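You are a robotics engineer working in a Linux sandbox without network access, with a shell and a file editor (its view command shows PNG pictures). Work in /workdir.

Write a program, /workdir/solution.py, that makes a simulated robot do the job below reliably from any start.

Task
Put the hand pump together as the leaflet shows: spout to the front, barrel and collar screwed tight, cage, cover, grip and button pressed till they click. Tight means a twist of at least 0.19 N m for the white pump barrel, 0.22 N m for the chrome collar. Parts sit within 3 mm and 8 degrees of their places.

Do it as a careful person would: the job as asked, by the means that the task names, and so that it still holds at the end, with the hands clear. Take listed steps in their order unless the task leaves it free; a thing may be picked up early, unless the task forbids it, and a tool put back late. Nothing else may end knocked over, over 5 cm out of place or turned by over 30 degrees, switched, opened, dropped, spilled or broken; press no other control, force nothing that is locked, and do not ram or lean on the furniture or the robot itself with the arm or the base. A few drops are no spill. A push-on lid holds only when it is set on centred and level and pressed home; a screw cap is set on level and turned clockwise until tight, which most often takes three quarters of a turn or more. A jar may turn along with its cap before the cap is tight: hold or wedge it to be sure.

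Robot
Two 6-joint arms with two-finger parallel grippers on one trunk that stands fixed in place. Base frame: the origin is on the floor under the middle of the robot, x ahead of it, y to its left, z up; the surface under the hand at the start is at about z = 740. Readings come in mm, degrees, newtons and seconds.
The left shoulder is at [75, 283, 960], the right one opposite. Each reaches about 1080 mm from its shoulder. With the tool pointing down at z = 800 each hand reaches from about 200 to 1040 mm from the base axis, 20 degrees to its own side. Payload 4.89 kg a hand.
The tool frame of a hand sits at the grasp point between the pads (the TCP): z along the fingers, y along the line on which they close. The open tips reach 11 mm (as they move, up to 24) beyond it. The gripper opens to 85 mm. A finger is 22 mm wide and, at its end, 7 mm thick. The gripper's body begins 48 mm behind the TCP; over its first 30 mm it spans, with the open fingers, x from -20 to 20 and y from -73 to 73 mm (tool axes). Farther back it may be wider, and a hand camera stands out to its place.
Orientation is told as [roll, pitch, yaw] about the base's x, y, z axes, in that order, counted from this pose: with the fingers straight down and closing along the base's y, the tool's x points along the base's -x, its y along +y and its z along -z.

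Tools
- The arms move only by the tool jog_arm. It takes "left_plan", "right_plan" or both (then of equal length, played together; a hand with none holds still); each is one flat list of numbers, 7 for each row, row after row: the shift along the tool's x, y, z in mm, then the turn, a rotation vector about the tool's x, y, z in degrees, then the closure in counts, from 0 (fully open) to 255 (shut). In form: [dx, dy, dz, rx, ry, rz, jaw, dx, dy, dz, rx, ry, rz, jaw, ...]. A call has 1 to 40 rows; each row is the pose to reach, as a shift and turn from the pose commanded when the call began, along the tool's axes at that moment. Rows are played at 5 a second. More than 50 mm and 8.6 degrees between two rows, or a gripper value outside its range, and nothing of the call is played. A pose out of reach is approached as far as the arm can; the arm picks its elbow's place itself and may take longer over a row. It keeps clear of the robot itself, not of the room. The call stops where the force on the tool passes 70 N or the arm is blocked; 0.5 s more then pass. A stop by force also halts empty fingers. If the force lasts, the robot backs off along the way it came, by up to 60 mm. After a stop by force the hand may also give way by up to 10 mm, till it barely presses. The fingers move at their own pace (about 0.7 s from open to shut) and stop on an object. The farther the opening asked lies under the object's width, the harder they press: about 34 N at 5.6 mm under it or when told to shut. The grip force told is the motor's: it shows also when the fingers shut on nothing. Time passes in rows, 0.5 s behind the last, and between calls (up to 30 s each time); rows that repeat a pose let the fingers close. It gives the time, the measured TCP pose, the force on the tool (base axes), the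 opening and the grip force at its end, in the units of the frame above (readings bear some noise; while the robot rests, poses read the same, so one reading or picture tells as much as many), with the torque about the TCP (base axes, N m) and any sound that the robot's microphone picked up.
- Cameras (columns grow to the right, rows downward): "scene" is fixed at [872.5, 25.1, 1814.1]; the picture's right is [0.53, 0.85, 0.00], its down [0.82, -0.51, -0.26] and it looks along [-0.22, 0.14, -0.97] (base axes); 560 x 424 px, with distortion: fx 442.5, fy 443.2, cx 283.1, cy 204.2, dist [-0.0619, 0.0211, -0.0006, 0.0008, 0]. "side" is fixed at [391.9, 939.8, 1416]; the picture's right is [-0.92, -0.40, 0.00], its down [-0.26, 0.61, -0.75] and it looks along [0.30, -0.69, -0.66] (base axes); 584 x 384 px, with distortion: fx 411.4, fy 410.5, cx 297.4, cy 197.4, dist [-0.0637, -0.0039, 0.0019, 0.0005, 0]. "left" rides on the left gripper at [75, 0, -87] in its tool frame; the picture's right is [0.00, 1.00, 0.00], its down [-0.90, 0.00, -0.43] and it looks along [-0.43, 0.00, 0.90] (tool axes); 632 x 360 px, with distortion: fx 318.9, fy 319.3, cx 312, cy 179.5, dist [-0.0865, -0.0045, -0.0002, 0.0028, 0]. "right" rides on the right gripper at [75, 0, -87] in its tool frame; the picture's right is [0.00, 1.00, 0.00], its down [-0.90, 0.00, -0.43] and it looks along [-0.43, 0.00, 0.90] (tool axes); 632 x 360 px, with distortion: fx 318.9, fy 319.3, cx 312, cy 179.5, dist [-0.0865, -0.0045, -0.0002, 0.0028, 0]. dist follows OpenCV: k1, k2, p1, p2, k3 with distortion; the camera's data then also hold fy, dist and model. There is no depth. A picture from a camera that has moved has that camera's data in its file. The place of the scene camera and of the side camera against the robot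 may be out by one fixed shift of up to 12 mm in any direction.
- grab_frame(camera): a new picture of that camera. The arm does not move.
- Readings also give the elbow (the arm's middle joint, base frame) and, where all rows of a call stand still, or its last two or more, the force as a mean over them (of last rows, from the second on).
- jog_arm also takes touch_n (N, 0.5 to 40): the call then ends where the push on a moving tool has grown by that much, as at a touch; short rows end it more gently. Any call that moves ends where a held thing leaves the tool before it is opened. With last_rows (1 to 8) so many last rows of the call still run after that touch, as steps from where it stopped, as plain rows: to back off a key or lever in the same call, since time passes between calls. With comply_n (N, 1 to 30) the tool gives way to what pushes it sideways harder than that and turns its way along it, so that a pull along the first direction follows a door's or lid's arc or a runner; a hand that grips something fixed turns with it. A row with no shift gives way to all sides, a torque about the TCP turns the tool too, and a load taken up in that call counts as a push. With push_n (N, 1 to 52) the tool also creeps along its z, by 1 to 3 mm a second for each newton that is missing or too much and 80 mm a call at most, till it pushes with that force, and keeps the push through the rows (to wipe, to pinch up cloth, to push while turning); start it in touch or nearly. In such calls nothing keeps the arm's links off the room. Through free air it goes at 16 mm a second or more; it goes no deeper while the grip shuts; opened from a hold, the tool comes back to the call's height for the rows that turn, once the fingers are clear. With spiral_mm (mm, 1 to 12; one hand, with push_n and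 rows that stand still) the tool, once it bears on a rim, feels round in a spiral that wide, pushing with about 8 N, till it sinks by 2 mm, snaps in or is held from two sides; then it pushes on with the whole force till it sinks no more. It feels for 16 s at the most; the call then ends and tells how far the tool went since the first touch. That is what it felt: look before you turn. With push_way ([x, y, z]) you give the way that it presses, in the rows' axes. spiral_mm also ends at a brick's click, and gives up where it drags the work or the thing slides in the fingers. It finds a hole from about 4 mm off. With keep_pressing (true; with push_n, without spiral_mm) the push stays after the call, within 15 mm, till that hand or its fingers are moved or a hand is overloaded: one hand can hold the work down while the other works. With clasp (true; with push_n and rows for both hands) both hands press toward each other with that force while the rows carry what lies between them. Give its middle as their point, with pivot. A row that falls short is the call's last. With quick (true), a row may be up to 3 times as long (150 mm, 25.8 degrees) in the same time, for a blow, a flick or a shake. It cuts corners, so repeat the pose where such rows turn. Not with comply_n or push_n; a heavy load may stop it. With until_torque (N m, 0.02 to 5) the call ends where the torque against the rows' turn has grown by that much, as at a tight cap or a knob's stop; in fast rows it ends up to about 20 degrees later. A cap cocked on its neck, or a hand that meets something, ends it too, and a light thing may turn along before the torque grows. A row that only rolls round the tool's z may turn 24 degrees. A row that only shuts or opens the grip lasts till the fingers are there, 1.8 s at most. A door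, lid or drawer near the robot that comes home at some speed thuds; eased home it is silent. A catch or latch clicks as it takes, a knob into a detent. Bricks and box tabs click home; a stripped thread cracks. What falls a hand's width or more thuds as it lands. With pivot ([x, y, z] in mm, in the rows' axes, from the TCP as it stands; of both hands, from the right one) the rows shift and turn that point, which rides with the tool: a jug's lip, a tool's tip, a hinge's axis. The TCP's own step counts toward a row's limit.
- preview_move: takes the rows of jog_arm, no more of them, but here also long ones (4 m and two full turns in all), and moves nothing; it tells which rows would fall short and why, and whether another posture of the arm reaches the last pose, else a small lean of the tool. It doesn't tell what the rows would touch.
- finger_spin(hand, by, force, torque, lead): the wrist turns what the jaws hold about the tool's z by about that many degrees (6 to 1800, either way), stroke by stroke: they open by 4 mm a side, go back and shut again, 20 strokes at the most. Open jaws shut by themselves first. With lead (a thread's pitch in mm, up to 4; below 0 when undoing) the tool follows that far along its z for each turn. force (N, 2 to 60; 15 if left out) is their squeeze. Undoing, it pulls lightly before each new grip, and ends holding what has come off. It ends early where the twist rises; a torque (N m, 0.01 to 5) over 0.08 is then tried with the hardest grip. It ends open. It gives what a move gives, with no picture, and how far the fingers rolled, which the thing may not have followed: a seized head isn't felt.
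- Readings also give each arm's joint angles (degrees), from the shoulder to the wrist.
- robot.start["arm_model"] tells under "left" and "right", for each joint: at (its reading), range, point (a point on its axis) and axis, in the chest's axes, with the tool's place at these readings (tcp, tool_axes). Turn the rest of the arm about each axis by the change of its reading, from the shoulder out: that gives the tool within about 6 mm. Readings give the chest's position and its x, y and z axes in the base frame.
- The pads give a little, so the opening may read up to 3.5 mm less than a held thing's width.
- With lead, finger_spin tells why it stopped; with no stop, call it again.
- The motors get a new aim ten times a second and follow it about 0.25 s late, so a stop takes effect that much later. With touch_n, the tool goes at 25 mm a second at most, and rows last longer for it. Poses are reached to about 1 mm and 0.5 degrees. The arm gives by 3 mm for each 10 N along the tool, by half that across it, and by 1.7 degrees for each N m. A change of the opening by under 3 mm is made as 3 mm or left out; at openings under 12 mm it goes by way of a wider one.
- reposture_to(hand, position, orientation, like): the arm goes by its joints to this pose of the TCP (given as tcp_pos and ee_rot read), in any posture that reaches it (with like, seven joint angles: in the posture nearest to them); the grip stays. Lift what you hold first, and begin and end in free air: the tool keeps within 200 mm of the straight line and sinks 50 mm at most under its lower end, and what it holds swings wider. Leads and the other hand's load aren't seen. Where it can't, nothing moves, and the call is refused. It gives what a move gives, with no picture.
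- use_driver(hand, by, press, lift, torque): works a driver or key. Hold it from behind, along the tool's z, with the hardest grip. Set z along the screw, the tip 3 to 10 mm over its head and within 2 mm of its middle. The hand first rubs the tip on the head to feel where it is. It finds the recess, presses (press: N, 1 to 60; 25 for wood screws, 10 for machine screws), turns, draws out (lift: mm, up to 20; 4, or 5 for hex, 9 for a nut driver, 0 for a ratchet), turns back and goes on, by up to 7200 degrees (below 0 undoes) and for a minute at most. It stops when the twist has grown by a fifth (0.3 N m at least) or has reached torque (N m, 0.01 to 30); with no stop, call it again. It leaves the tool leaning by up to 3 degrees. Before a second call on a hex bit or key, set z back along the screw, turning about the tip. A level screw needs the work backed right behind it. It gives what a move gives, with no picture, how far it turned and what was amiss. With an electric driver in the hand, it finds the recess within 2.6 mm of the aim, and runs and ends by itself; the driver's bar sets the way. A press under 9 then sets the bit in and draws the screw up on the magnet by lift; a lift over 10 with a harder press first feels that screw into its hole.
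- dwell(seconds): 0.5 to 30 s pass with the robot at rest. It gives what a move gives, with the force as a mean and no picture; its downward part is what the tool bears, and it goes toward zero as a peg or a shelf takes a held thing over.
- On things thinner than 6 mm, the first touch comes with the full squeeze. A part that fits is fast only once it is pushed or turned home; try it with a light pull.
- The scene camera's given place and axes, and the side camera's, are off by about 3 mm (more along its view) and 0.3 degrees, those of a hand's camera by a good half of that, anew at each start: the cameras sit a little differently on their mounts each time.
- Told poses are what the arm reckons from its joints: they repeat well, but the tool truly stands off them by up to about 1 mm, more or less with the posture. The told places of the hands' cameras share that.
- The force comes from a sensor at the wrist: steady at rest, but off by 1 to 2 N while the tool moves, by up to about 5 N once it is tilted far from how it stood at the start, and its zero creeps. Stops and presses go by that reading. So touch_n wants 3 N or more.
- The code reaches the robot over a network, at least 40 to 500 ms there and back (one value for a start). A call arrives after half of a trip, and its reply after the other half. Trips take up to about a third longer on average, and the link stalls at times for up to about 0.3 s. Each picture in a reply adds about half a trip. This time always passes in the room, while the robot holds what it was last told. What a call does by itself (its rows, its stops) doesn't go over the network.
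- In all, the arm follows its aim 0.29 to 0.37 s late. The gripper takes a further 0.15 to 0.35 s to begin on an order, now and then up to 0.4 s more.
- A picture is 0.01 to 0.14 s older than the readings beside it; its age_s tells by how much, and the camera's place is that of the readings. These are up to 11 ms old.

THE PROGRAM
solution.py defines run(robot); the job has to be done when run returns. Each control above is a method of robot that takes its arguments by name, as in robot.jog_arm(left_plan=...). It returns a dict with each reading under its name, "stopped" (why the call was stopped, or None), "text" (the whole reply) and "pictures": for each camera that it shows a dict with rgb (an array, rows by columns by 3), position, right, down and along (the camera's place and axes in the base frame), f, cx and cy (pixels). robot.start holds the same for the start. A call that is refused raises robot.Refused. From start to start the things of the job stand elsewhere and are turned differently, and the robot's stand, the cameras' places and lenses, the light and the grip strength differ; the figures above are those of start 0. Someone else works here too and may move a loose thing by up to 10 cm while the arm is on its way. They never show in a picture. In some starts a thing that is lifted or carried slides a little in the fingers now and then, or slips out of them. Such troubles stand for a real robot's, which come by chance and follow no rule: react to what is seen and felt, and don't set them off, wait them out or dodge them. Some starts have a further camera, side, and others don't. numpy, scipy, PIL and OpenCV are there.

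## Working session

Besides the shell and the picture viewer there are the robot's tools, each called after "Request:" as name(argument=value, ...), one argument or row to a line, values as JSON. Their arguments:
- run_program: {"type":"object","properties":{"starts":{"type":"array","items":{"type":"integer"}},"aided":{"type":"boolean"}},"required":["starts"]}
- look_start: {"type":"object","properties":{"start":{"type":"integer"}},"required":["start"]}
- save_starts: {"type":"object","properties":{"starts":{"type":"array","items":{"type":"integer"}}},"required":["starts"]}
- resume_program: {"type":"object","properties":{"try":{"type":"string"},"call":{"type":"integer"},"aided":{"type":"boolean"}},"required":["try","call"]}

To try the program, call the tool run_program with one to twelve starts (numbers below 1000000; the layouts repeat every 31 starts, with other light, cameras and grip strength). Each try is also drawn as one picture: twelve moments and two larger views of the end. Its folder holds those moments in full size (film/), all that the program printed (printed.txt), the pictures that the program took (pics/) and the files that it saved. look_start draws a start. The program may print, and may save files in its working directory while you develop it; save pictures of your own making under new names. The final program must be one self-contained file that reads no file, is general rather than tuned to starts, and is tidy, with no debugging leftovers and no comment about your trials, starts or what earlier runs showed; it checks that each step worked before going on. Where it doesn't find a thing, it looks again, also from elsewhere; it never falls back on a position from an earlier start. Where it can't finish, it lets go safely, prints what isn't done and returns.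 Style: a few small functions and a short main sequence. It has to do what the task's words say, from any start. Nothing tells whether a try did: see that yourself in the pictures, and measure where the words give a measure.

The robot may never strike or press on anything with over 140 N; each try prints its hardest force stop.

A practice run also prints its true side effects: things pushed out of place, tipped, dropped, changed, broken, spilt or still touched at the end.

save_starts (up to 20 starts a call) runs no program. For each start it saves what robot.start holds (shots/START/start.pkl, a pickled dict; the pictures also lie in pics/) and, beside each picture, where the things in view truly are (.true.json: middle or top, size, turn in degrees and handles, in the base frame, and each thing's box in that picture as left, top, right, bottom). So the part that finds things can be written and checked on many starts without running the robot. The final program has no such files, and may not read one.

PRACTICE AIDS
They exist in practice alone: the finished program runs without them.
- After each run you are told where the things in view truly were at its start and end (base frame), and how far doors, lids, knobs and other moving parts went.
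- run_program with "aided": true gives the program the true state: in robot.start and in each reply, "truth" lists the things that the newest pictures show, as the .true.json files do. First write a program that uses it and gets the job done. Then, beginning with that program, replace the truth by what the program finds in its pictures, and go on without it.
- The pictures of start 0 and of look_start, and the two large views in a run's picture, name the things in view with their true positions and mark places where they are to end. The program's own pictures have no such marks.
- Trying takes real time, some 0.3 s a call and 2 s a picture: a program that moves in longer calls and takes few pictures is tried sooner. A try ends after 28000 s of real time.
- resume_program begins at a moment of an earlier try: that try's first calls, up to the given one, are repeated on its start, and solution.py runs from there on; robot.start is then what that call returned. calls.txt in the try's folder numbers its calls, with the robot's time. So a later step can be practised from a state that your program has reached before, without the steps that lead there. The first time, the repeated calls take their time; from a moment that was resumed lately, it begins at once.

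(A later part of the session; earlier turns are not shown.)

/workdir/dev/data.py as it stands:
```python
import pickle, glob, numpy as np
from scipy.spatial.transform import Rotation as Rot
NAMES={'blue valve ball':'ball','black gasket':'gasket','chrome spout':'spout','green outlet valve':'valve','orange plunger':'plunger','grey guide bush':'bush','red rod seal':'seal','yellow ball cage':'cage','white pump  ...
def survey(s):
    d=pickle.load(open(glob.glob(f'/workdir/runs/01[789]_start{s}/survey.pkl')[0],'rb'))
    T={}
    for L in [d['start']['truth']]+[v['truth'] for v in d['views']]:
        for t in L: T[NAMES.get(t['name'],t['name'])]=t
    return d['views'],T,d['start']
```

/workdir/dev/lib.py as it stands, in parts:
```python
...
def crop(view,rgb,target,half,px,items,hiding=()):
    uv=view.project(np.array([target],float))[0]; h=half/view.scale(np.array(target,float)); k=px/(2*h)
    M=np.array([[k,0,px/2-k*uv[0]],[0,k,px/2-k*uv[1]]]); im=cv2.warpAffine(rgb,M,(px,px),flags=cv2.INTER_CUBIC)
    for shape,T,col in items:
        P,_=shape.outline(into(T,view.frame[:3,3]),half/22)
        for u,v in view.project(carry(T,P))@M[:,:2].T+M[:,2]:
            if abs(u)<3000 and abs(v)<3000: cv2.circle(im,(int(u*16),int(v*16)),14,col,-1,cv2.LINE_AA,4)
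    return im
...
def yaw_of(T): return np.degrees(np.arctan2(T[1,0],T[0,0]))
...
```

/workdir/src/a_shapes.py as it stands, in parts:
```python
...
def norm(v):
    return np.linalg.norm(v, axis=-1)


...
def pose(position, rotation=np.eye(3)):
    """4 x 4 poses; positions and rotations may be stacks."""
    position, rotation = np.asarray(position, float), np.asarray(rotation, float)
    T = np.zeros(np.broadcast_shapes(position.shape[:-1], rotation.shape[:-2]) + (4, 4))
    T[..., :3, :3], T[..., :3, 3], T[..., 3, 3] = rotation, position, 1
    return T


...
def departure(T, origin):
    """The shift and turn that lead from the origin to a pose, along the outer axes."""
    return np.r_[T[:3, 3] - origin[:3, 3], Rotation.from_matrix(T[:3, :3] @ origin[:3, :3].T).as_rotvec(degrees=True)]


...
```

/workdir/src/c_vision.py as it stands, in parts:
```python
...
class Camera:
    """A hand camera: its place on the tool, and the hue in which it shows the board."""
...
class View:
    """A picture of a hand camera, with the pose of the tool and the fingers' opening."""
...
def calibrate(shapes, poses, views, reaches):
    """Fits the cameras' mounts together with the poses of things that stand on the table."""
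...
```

```bash
cd /workdir; cat dev/base0.py; tail -12 runs/016_start0/printed.txt | cut -c1-420; python3 - <<'E'
import pickle
d=pickle.load(open('/workdir/shots/0/start.pkl','rb')); print([k for k in d]); 
import json
print(json.dumps(d['arm_model']['left'],default=str)[:900])
E
```

```text
import numpy as np, cv2, pickle
from scipy.spatial.transform import Rotation as Rot
R0 = np.diag([-1.0, 1.0, -1.0])
def rot_of(rpy): return Rot.from_euler('xyz', rpy, degrees=True).as_matrix() @ R0
def rpy_of(R): return Rot.from_matrix(R @ R0).as_euler('xyz', degrees=True)
class Arm:
    def __init__(s, robot, side):
        s.robot, s.side, s.jaw = robot, side, 0
        s.take(robot.start)
    def take(s, r):
        s.r = r
        s.p = np.array(r[s.side + '_tcp_pos'], float); s.R = rot_of(r[s.side + '_ee_rot'])
        return r
    def rows(s, p, R, jaw, step=45, turn=8):
        d = s.R.T @ (np.array(p, float) - s.p); w = Rot.from_matrix(s.R.T @ R).as_rotvec(degrees=True)
        n = max(1, int(np.ceil(max(np.linalg.norm(d) / step, np.linalg.norm(w) / turn))))
        return [[*(d * k / n), *(w * k / n), jaw] for k in range(1, n + 1)]
    def jog(s, rows, **kw):
        return s.take(s.robot.jog_arm(**{s.side + '_plan': [float(v) for r in rows for v in r]}, **kw))
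    def go(s, p, R=None, jaw=None, step=45, turn=8, **kw):
        if jaw is not None: s.jaw = jaw
        R = s.R if R is None else R
        rows = s.rows(p, R, s.jaw, step, turn)
        while len(rows) > 40:
            s.jog(rows[:40], **kw); rows = s.rows(p, R, s.jaw, step, turn)
        return s.jog(rows, **kw)
    def cam_go(s, target, dist, R):
        c = np.array([75, 0, -87.]); a = np.array([-0.4303, 0, 0.9027])
        return s.go(np.array(target) - R @ (c + a * dist), R)
    def pic(s):
        return s.robot.grab_frame(camera=s.side)['pictures'][s.side]
    713.1 [689.7, 231.4, 914.9] [0.1, 0.1, 0.0] F [-0.4, -1.0, 0.4] T [0.13, -0.04, 0.03] w 12.7 23.1 []
    715.4 [690.0, 231.5, 908.2] [0.1, 0.1, 0.0] F [-0.3, -1.3, 0.8] T [0.17, 0.01, 0.03] w 12.7 23.0 ["stopped in row 5 (left hand): the force on the tool changed by as much as was asked; the commanded pose now lies on the row's line, as far along as the tool got"]
    tip 883.9086963097897 expected 877
  truth green outlet valve [689.0, 232.0, 882.0] yaw 129.0 tilt 1
    717.3 [689.2, 231.9, 908.3] [0.1, 0.1, 0.0] F [0.1, -1.2, 0.3] T [0.17, 0.01, 0.02] w 22.7 0.1 []
  truth green outlet valve [688.0, 231.0, 876.0] yaw 125.0 tilt 0
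cover
[  0. -40.  90.]
    725.3 [688.0, -146.9, 852.5] [6.9, -30.2, 63.7] F [-1.0, -1.6, 0.6] T [0.14, -0.11, 0.01] w 37.5 0.1 ['left hand out of reach, approached as far as the arm can: row 10 (row 10: joint 3 at its end (1 is at the shoulder); short by 8.0 mm and 3.0 degrees)']
    728.1 [685.8, -147.0, 845.9] [6.4, -30.7, 64.9] F [-1.0, -2.4, 0.5] T [0.24, -0.1, 0.03] w 37.5 0.2 ['left hand out of reach, approached as far as the arm can: row 2 (row 2: joint 3 at its end (1 is at the shoulder); short by 6.0 mm and 2.0 degrees)']
    729.6 [685.8, -147.0, 845.9] [6.4, -30.7, 64.9] F [-0.7, -2.3, 0.7] T [0.22, -0.06, 0.06] w 15.7 0.1 []
  truth chrome valve cover [691.0, -155.0, 752.0] yaw -5.0 tilt 89
['stopped', 'text', 't', 'left_tcp_pos', 'left_ee_rot', 'left_contact_force', 'left_ft_torque', 'left_grip_width', 'left_grasp_force', 'left_joint angles', 'left_elbow', 'right_tcp_pos', 'right_ee_rot', 'right_contact_force', 'right_ft_torque', 'right_grip_width', 'right_grasp_force', 'right_joint angles', 'right_elbow', 'chest position', 'chest axes', 'pictures', 'arm_model']
{"at": [-6.32, 13.29, 0.0, 89.48, 102.8, 90.06, -6.42], "range": [[-170.0, 170.0], [-95.0, 112.0], [0.0, 0.0], [2.0, 164.0], [-66.0, 273.0], [-170.0, 170.0], [-175.0, 175.0]], "point": [[60.0, 420.0, 0.0], [75.2, 282.8, 0.0], [75.2, 282.8, 0.0], [157.9, 423.8, 413.6], [537.8, 465.9, 327.0], [551.8, 339.7, 327.0], [651.3, 350.8, 227.1]], "axis": [[0.0, 0.0, -1.0], [-0.1101, 0.9939, 0.0], [0.0, 0.0, 0.0], [-0.1101, 0.9939, 0.0], [0.1101, -0.9939, 0.0], [0.9939, 0.1101, 0.0006], [-0.0004, -0.0011, 1.0]], "slides": [false, false, false, false, false, false, false], "tcp": [651.3, 350.9, 85.0], "tool_axes": [[-1.0, 0.0018, -0.0004], [0.0018, 1.0, 0.0011], [0.0004, 0.0011, -1.0]]}
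```

View /workdir/start0/pics/000_side.png

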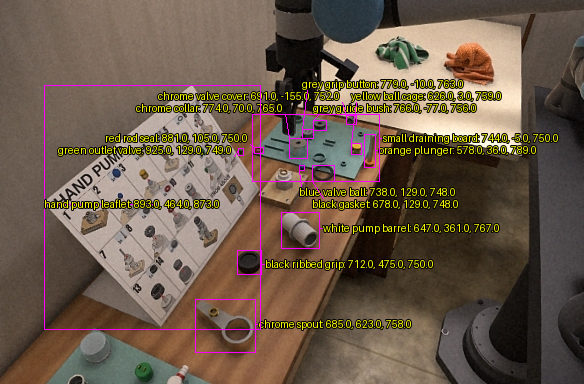

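```bash
cd /workdir; cat > /tmp/t.py <<'E'
import sys; sys.path[:0]=['/workdir/dev']
from lib import *
o=[];H={}
for s in range(31):
    r=pickle.load(open(f'dev/rooms/room{s}.pkl','rb')); V,T,st=load_survey(s); b=r['base'][:2,3]
    o.append((round(norm(b-[60,420])),round(yaw_of(r['base']),1),round(r['leaf'][0,3]-b[0]),round(r['leaf'][1,3]-b[1])))
    for k,t in T.items():
        if k not in [p.name for p in PARTS]: H[k]=max(H.get(k,0),2*t['centre'][2]-748-740)
print(o); print({k:v for k,v in H.items() if v>45})
D=pickle.load(open('runs/005_start0/base.pkl','rb')); cam=Camera()
views=[View(c,cam,pose(p,R),85) for c,p,R in D]
for v in views: print(v.tool[:3,3].round(),round(yaw_of(v.tool)),end='; ')
for sel in (views,views[:4],views[4:]):
    cam.mount=CAMERA
    B,=calibrate([BASE],[pose([745,230,740])],sel,(6,4,3,2,2,2)); print('\n',B[:3,3],yaw_of(B),departure(cam.mount,CAMERA))
    print([fit(NECK,B,[v],(3,3,.01,.01,.01,.01),(3,2,2))[:2,3].round(1).tolist() for v in views])
cam.mount=CAMERA; B,=calibrate([BASE],[pose([745,230,740])],views,(6,4,3,2,2,2))
Image.fromarray(np.hstack([crop(v,D[i][0]['rgb'],B[:3,3]+[0,0,40],62,420,[(BASE,B,(255,0,0))]) for i,v in enumerate(views[:3])])).save('/tmp/a.png')
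E
python3 /tmp/t.py | sed 's/np.float64//g'
```

```text
[(711, (-0.1), 50, 235), (774, (-0.1), 56, 231), (810, (0.0), 47, 260), (823, (0.1), 29, 239), (761, (0.0), 53, 240), (709, (-0.1), 42, 249), (823, (0.1), 45, 241), (764, (-0.1), 38, 246), (710, (-0.1), 48, 253), (774, (0.0), 44, 243), (766, (-0.2), 49, 227), (791, (-0.0), 38, 234), (791, (-0.0), 49, 238), (771, (0.1), 46, 240), (799, (0.2), 45, 247), (791, (-0.1), 39, 259), (793, (-0.2), 48, 239), (726, (-0.0), 46, 243), (809, (-0.2), 53, 207), (759, (-0.1), 49, 245), (699, (-0.1), 44, 237), (709, (-0.1), 51, 244), (811, (0.0), 45, 261), (698, (0.1), 49, 250), (772, (-0.1), 42, 245), (764, (-0.0), 46, 242), (747, (-0.4), 55, 266), (791, (0.1), 45, 241), (749, (-0.1), 44, 242), (791, (-0.0), 49, 236), (775, (0.2), 45, 240)]
{'leaflet': 258.0, 'white hose elbow': 50.0}
[781. 228. 845.] 180; [775. 237. 846.] -120; [765. 236. 846.] -60; [768. 233. 880.] -9; [768. 236. 880.] -8; [800. 228. 862.] -180; [757. 228. 833.] 180; [760. 220. 834.] -140; 
 [743.96 229.25 740.14] -0.0984113779433398 [ 0.38 -0.26 -1.36  0.03  0.05  0.08]
[[743.6, 229.2], [744.0, 229.0], [744.2, 228.8], [744.3, 229.1], [744.5, 229.4], [743.9, 229.3], [744.1, 229.3], [744.1, 229.5]]

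 [744.02 229.14 740.  ] -0.00457284749750252 [-0.54 -0.16 -1.36  0.1   0.31  0.01]
[[743.9, 229.1], [744.1, 229.2], [744.1, 228.9], [744.4, 229.1], [744.6, 229.4], [743.9, 229.3], [744.2, 229.2], [744.4, 229.8]]

 [743.98 229.43 740.05] -0.09117948512648531 [ 1.   -0.11 -1.22  0.04 -0.11  0.09]
[[743.5, 229.3], [743.8, 228.9], [744.2, 228.7], [744.4, 229.1], [744.5, 229.3], [743.8, 229.4], [743.8, 229.5], [744.1, 229.5]]
```

View /tmp/a.png

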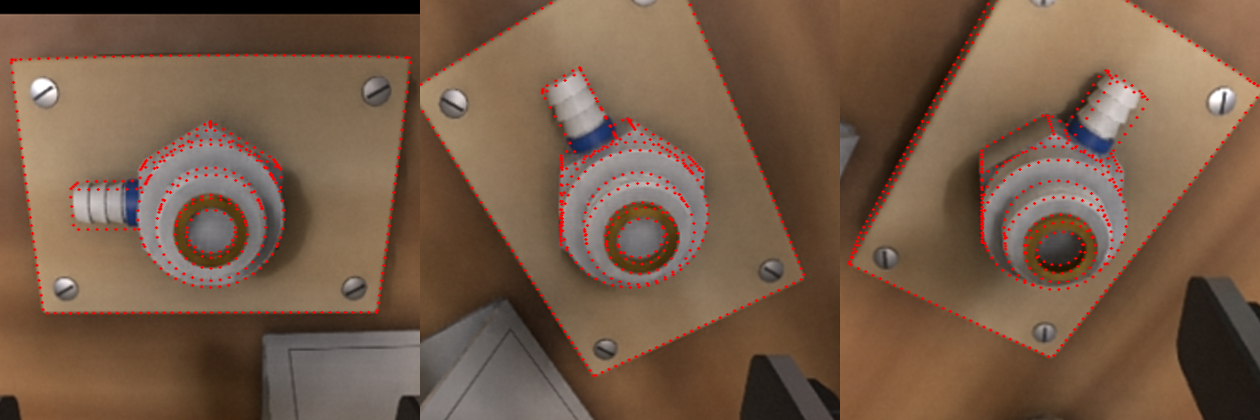

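```bash
cd /workdir
grep -h -o "stopped[^]]*" runs/*/printed.txt | sed 's/[0-9.]\+/N/g' | sort | uniq -c | sort -rn | cut -c1-260 | head; grep -h -o "heard[^]]*" runs/*/printed.txt | sort | uniq -c; grep -h -i "seal" -A8 runs/014_start0/printed.txt | cut -c1-200 | head -30; tail -25 runs/012_start0/solution.py
```

```text
     13 stopped in row N (left hand): the force on the tool changed by as much as was asked; the commanded pose now lies on the row's line, as far along as the tool got"
      9 stopped in row N (left hand): the force on the tool changed by as much as was asked; the commanded pose now lies on the row's line, as far along as the tool go"
      7 stopped in row N (left hand): the force on the tool changed by as much as was asked; the commanded pose now lies on the row's line, as far along as the tool got [N N N
      4 stopped: the twist at the wrist rose to the torque asked for'
      1 stopped', 'text', 'taken', 'truth', 'pictures'
      1 stopped', 'text', 't', 'left_tcp_pos', 'left_ee_rot', 'left_contact_force', 'left_ft_torque', 'left_grip_width', 'left_grasp_force', 'left_joint angles', 'left_elbow', 'right_tcp_pos', 'right_ee_rot', 'right_contact_force', 'right_ft_torque', 'right_gr
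      1 stopped', 'text', 't', 'chest position', 'chest axes', 'fingers rolled', 'strokes', 'truth', 'pictures'
      1 stopped in row N (left hand): the torque grew by the amount asked; the commanded pose is now the measured one'
      1 stopped in row N (left hand): the held thing left the tool; the commanded pose is now the measured one'
      1 stopped in row N (left hand): the force on the tool changed by as much as was asked; the commanded pose now lies on the row's line, as far along as the tool got [N N  N
      1 heard: snap', "stopped in row 10 (left hand): the force on the tool changed by as much as was asked; the commanded pose now lies on the row's line, as far along as the tool go"
seal
    528.6 [881.2, 105.2, 772.9] [0.3, 0.1, 89.8] F [-0.9, -0.8, 0.3] T [0.11, -0.14, 0.04] w 32.4 0.1 []
    530.9 [881.2, 105.1, 773.3] [0.2, 0.1, 89.8] F [-1.3, -0.5, 3.2] T [0.08, -0.12, 0.03] w 19.7 12.3 []
  truth red rod seal [881.0, 105.0, 966.0] yaw 73.0 tilt 0
    538.4 [880.4, 105.7, 989.8] [-0.1, 0.2, 90.3] F [-0.5, -0.7, -0.1] T [0.09, -0.07, 0.01] w 19.7 12.1 []
  truth red rod seal [881.0, 105.0, 967.0] yaw 73.0 tilt 0
    544.4 [744.5, 229.2, 949.6] [0.1, 0.3, -0.3] F [-0.1, -1.4, 0.3] T [0.21, -0.03, 0.03] w 19.7 12.0 []
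    546.7 [744.8, 229.1, 943.1] [0.1, 0.2, 0.0] F [0.0, -0.7, 1.1] T [0.08, 0.0, 0.02] w 24.0 33.8 ["stopped in row 5 (left hand): the force on the tool changed by as much as was asked; the commanded 
    tip 919.2276774609619 expected 889.6
  truth red rod seal [743.0, 230.0, 921.0] yaw -17.0 tilt 2
    548.7 [744.0, 229.7, 942.9] [0.1, 0.2, 0.0] F [-0.4, -1.1, 0.0] T [0.17, -0.06, 0.01] w 35.1 0.0 []
  truth red rod seal [744.0, 230.0, 917.0] yaw -18.0 tilt 22
    R = rot_of([0, 0, 0]); A.go([*xy, top + 24 + 8], R, jaw=255); A.jog([[0,0,0,0,0,0,255]])
    brief(A.go([*xy, top + 24 - 8], R, step=2, touch_n=4)); print('    top', A.p[2] - 24)
    brief(A.go([*xy, top + 24 - 20], R, step=2, touch_n=n)); print('    top', A.p[2] - 24)
    A.go([*xy, top + 24 + 4], R)
    brief(A.go([*xy, top + 24 - 8], R, step=2, touch_n=4)); print('    top', A.p[2] - 24)
    A.go([*xy, top + 24 + 45], R)
def run(robot):
    L = Arm(robot, 'left'); L.jaw = cnt(66); out = []
    R = rot_of([0, 0, 0])
    L.go([640, 264, 790], R, jaw=cnt(20)); brief(L.go([640, 264, 740.8 + ext(10)], R, step=8)); L.jaw = 255; brief(L.jog([[0,0,0,0,0,0,L.jaw]] * 2))
    L.go([640, 264, 920]); t = tr(robot, 'gasket'); out.append(L.pic())
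    R = rot_of([6, 0, 0])
    off = np.array([0, -22.2, ext(10)])
    def at(z): return np.array([*B, z]) - R @ off
    L.go(at(890), R); brief(L.go(at(885), R)); tr(robot, 'gasket'); out.append(L.pic())
    brief(L.go(at(872), R, step=2, touch_n=3)); tr(robot, 'gasket'); out.append(L.pic())
    L.jaw = cnt(17); brief(L.jog([[0,0,0,0,0,0,L.jaw]] * 2)); tr(robot, 'gasket'); out.append(L.pic())
    L.go(L.p + [0, 0, 30]); tr(robot, 'gasket'); out.append(L.pic())
    print('spout')
    d=np.array([np.sin(np.radians(79)),-np.cos(np.radians(79)),0]); c=np.array([685,623,740.])-d*34.5
    pick(L, c[:2], 750, 56, yaw=-11, clear=16); tr(robot, 'spout'); out.append(L.pic())
    L.go([*B, 990], rot_of([0, 0, -90]))
    put(L, B, 849, 56, yaw=-179.5, above=48); tr(robot, 'spout'); release(L, 56); L.go(L.p + [0, 0, 30]); tr(robot, 'spout')
    L.go(L.p, rot_of([0, 0, -90])); L.go(L.p, rot_of([0, 0, 0])); out.append(L.pic())
    pickle.dump(out, open('g.pkl', 'wb'))
```

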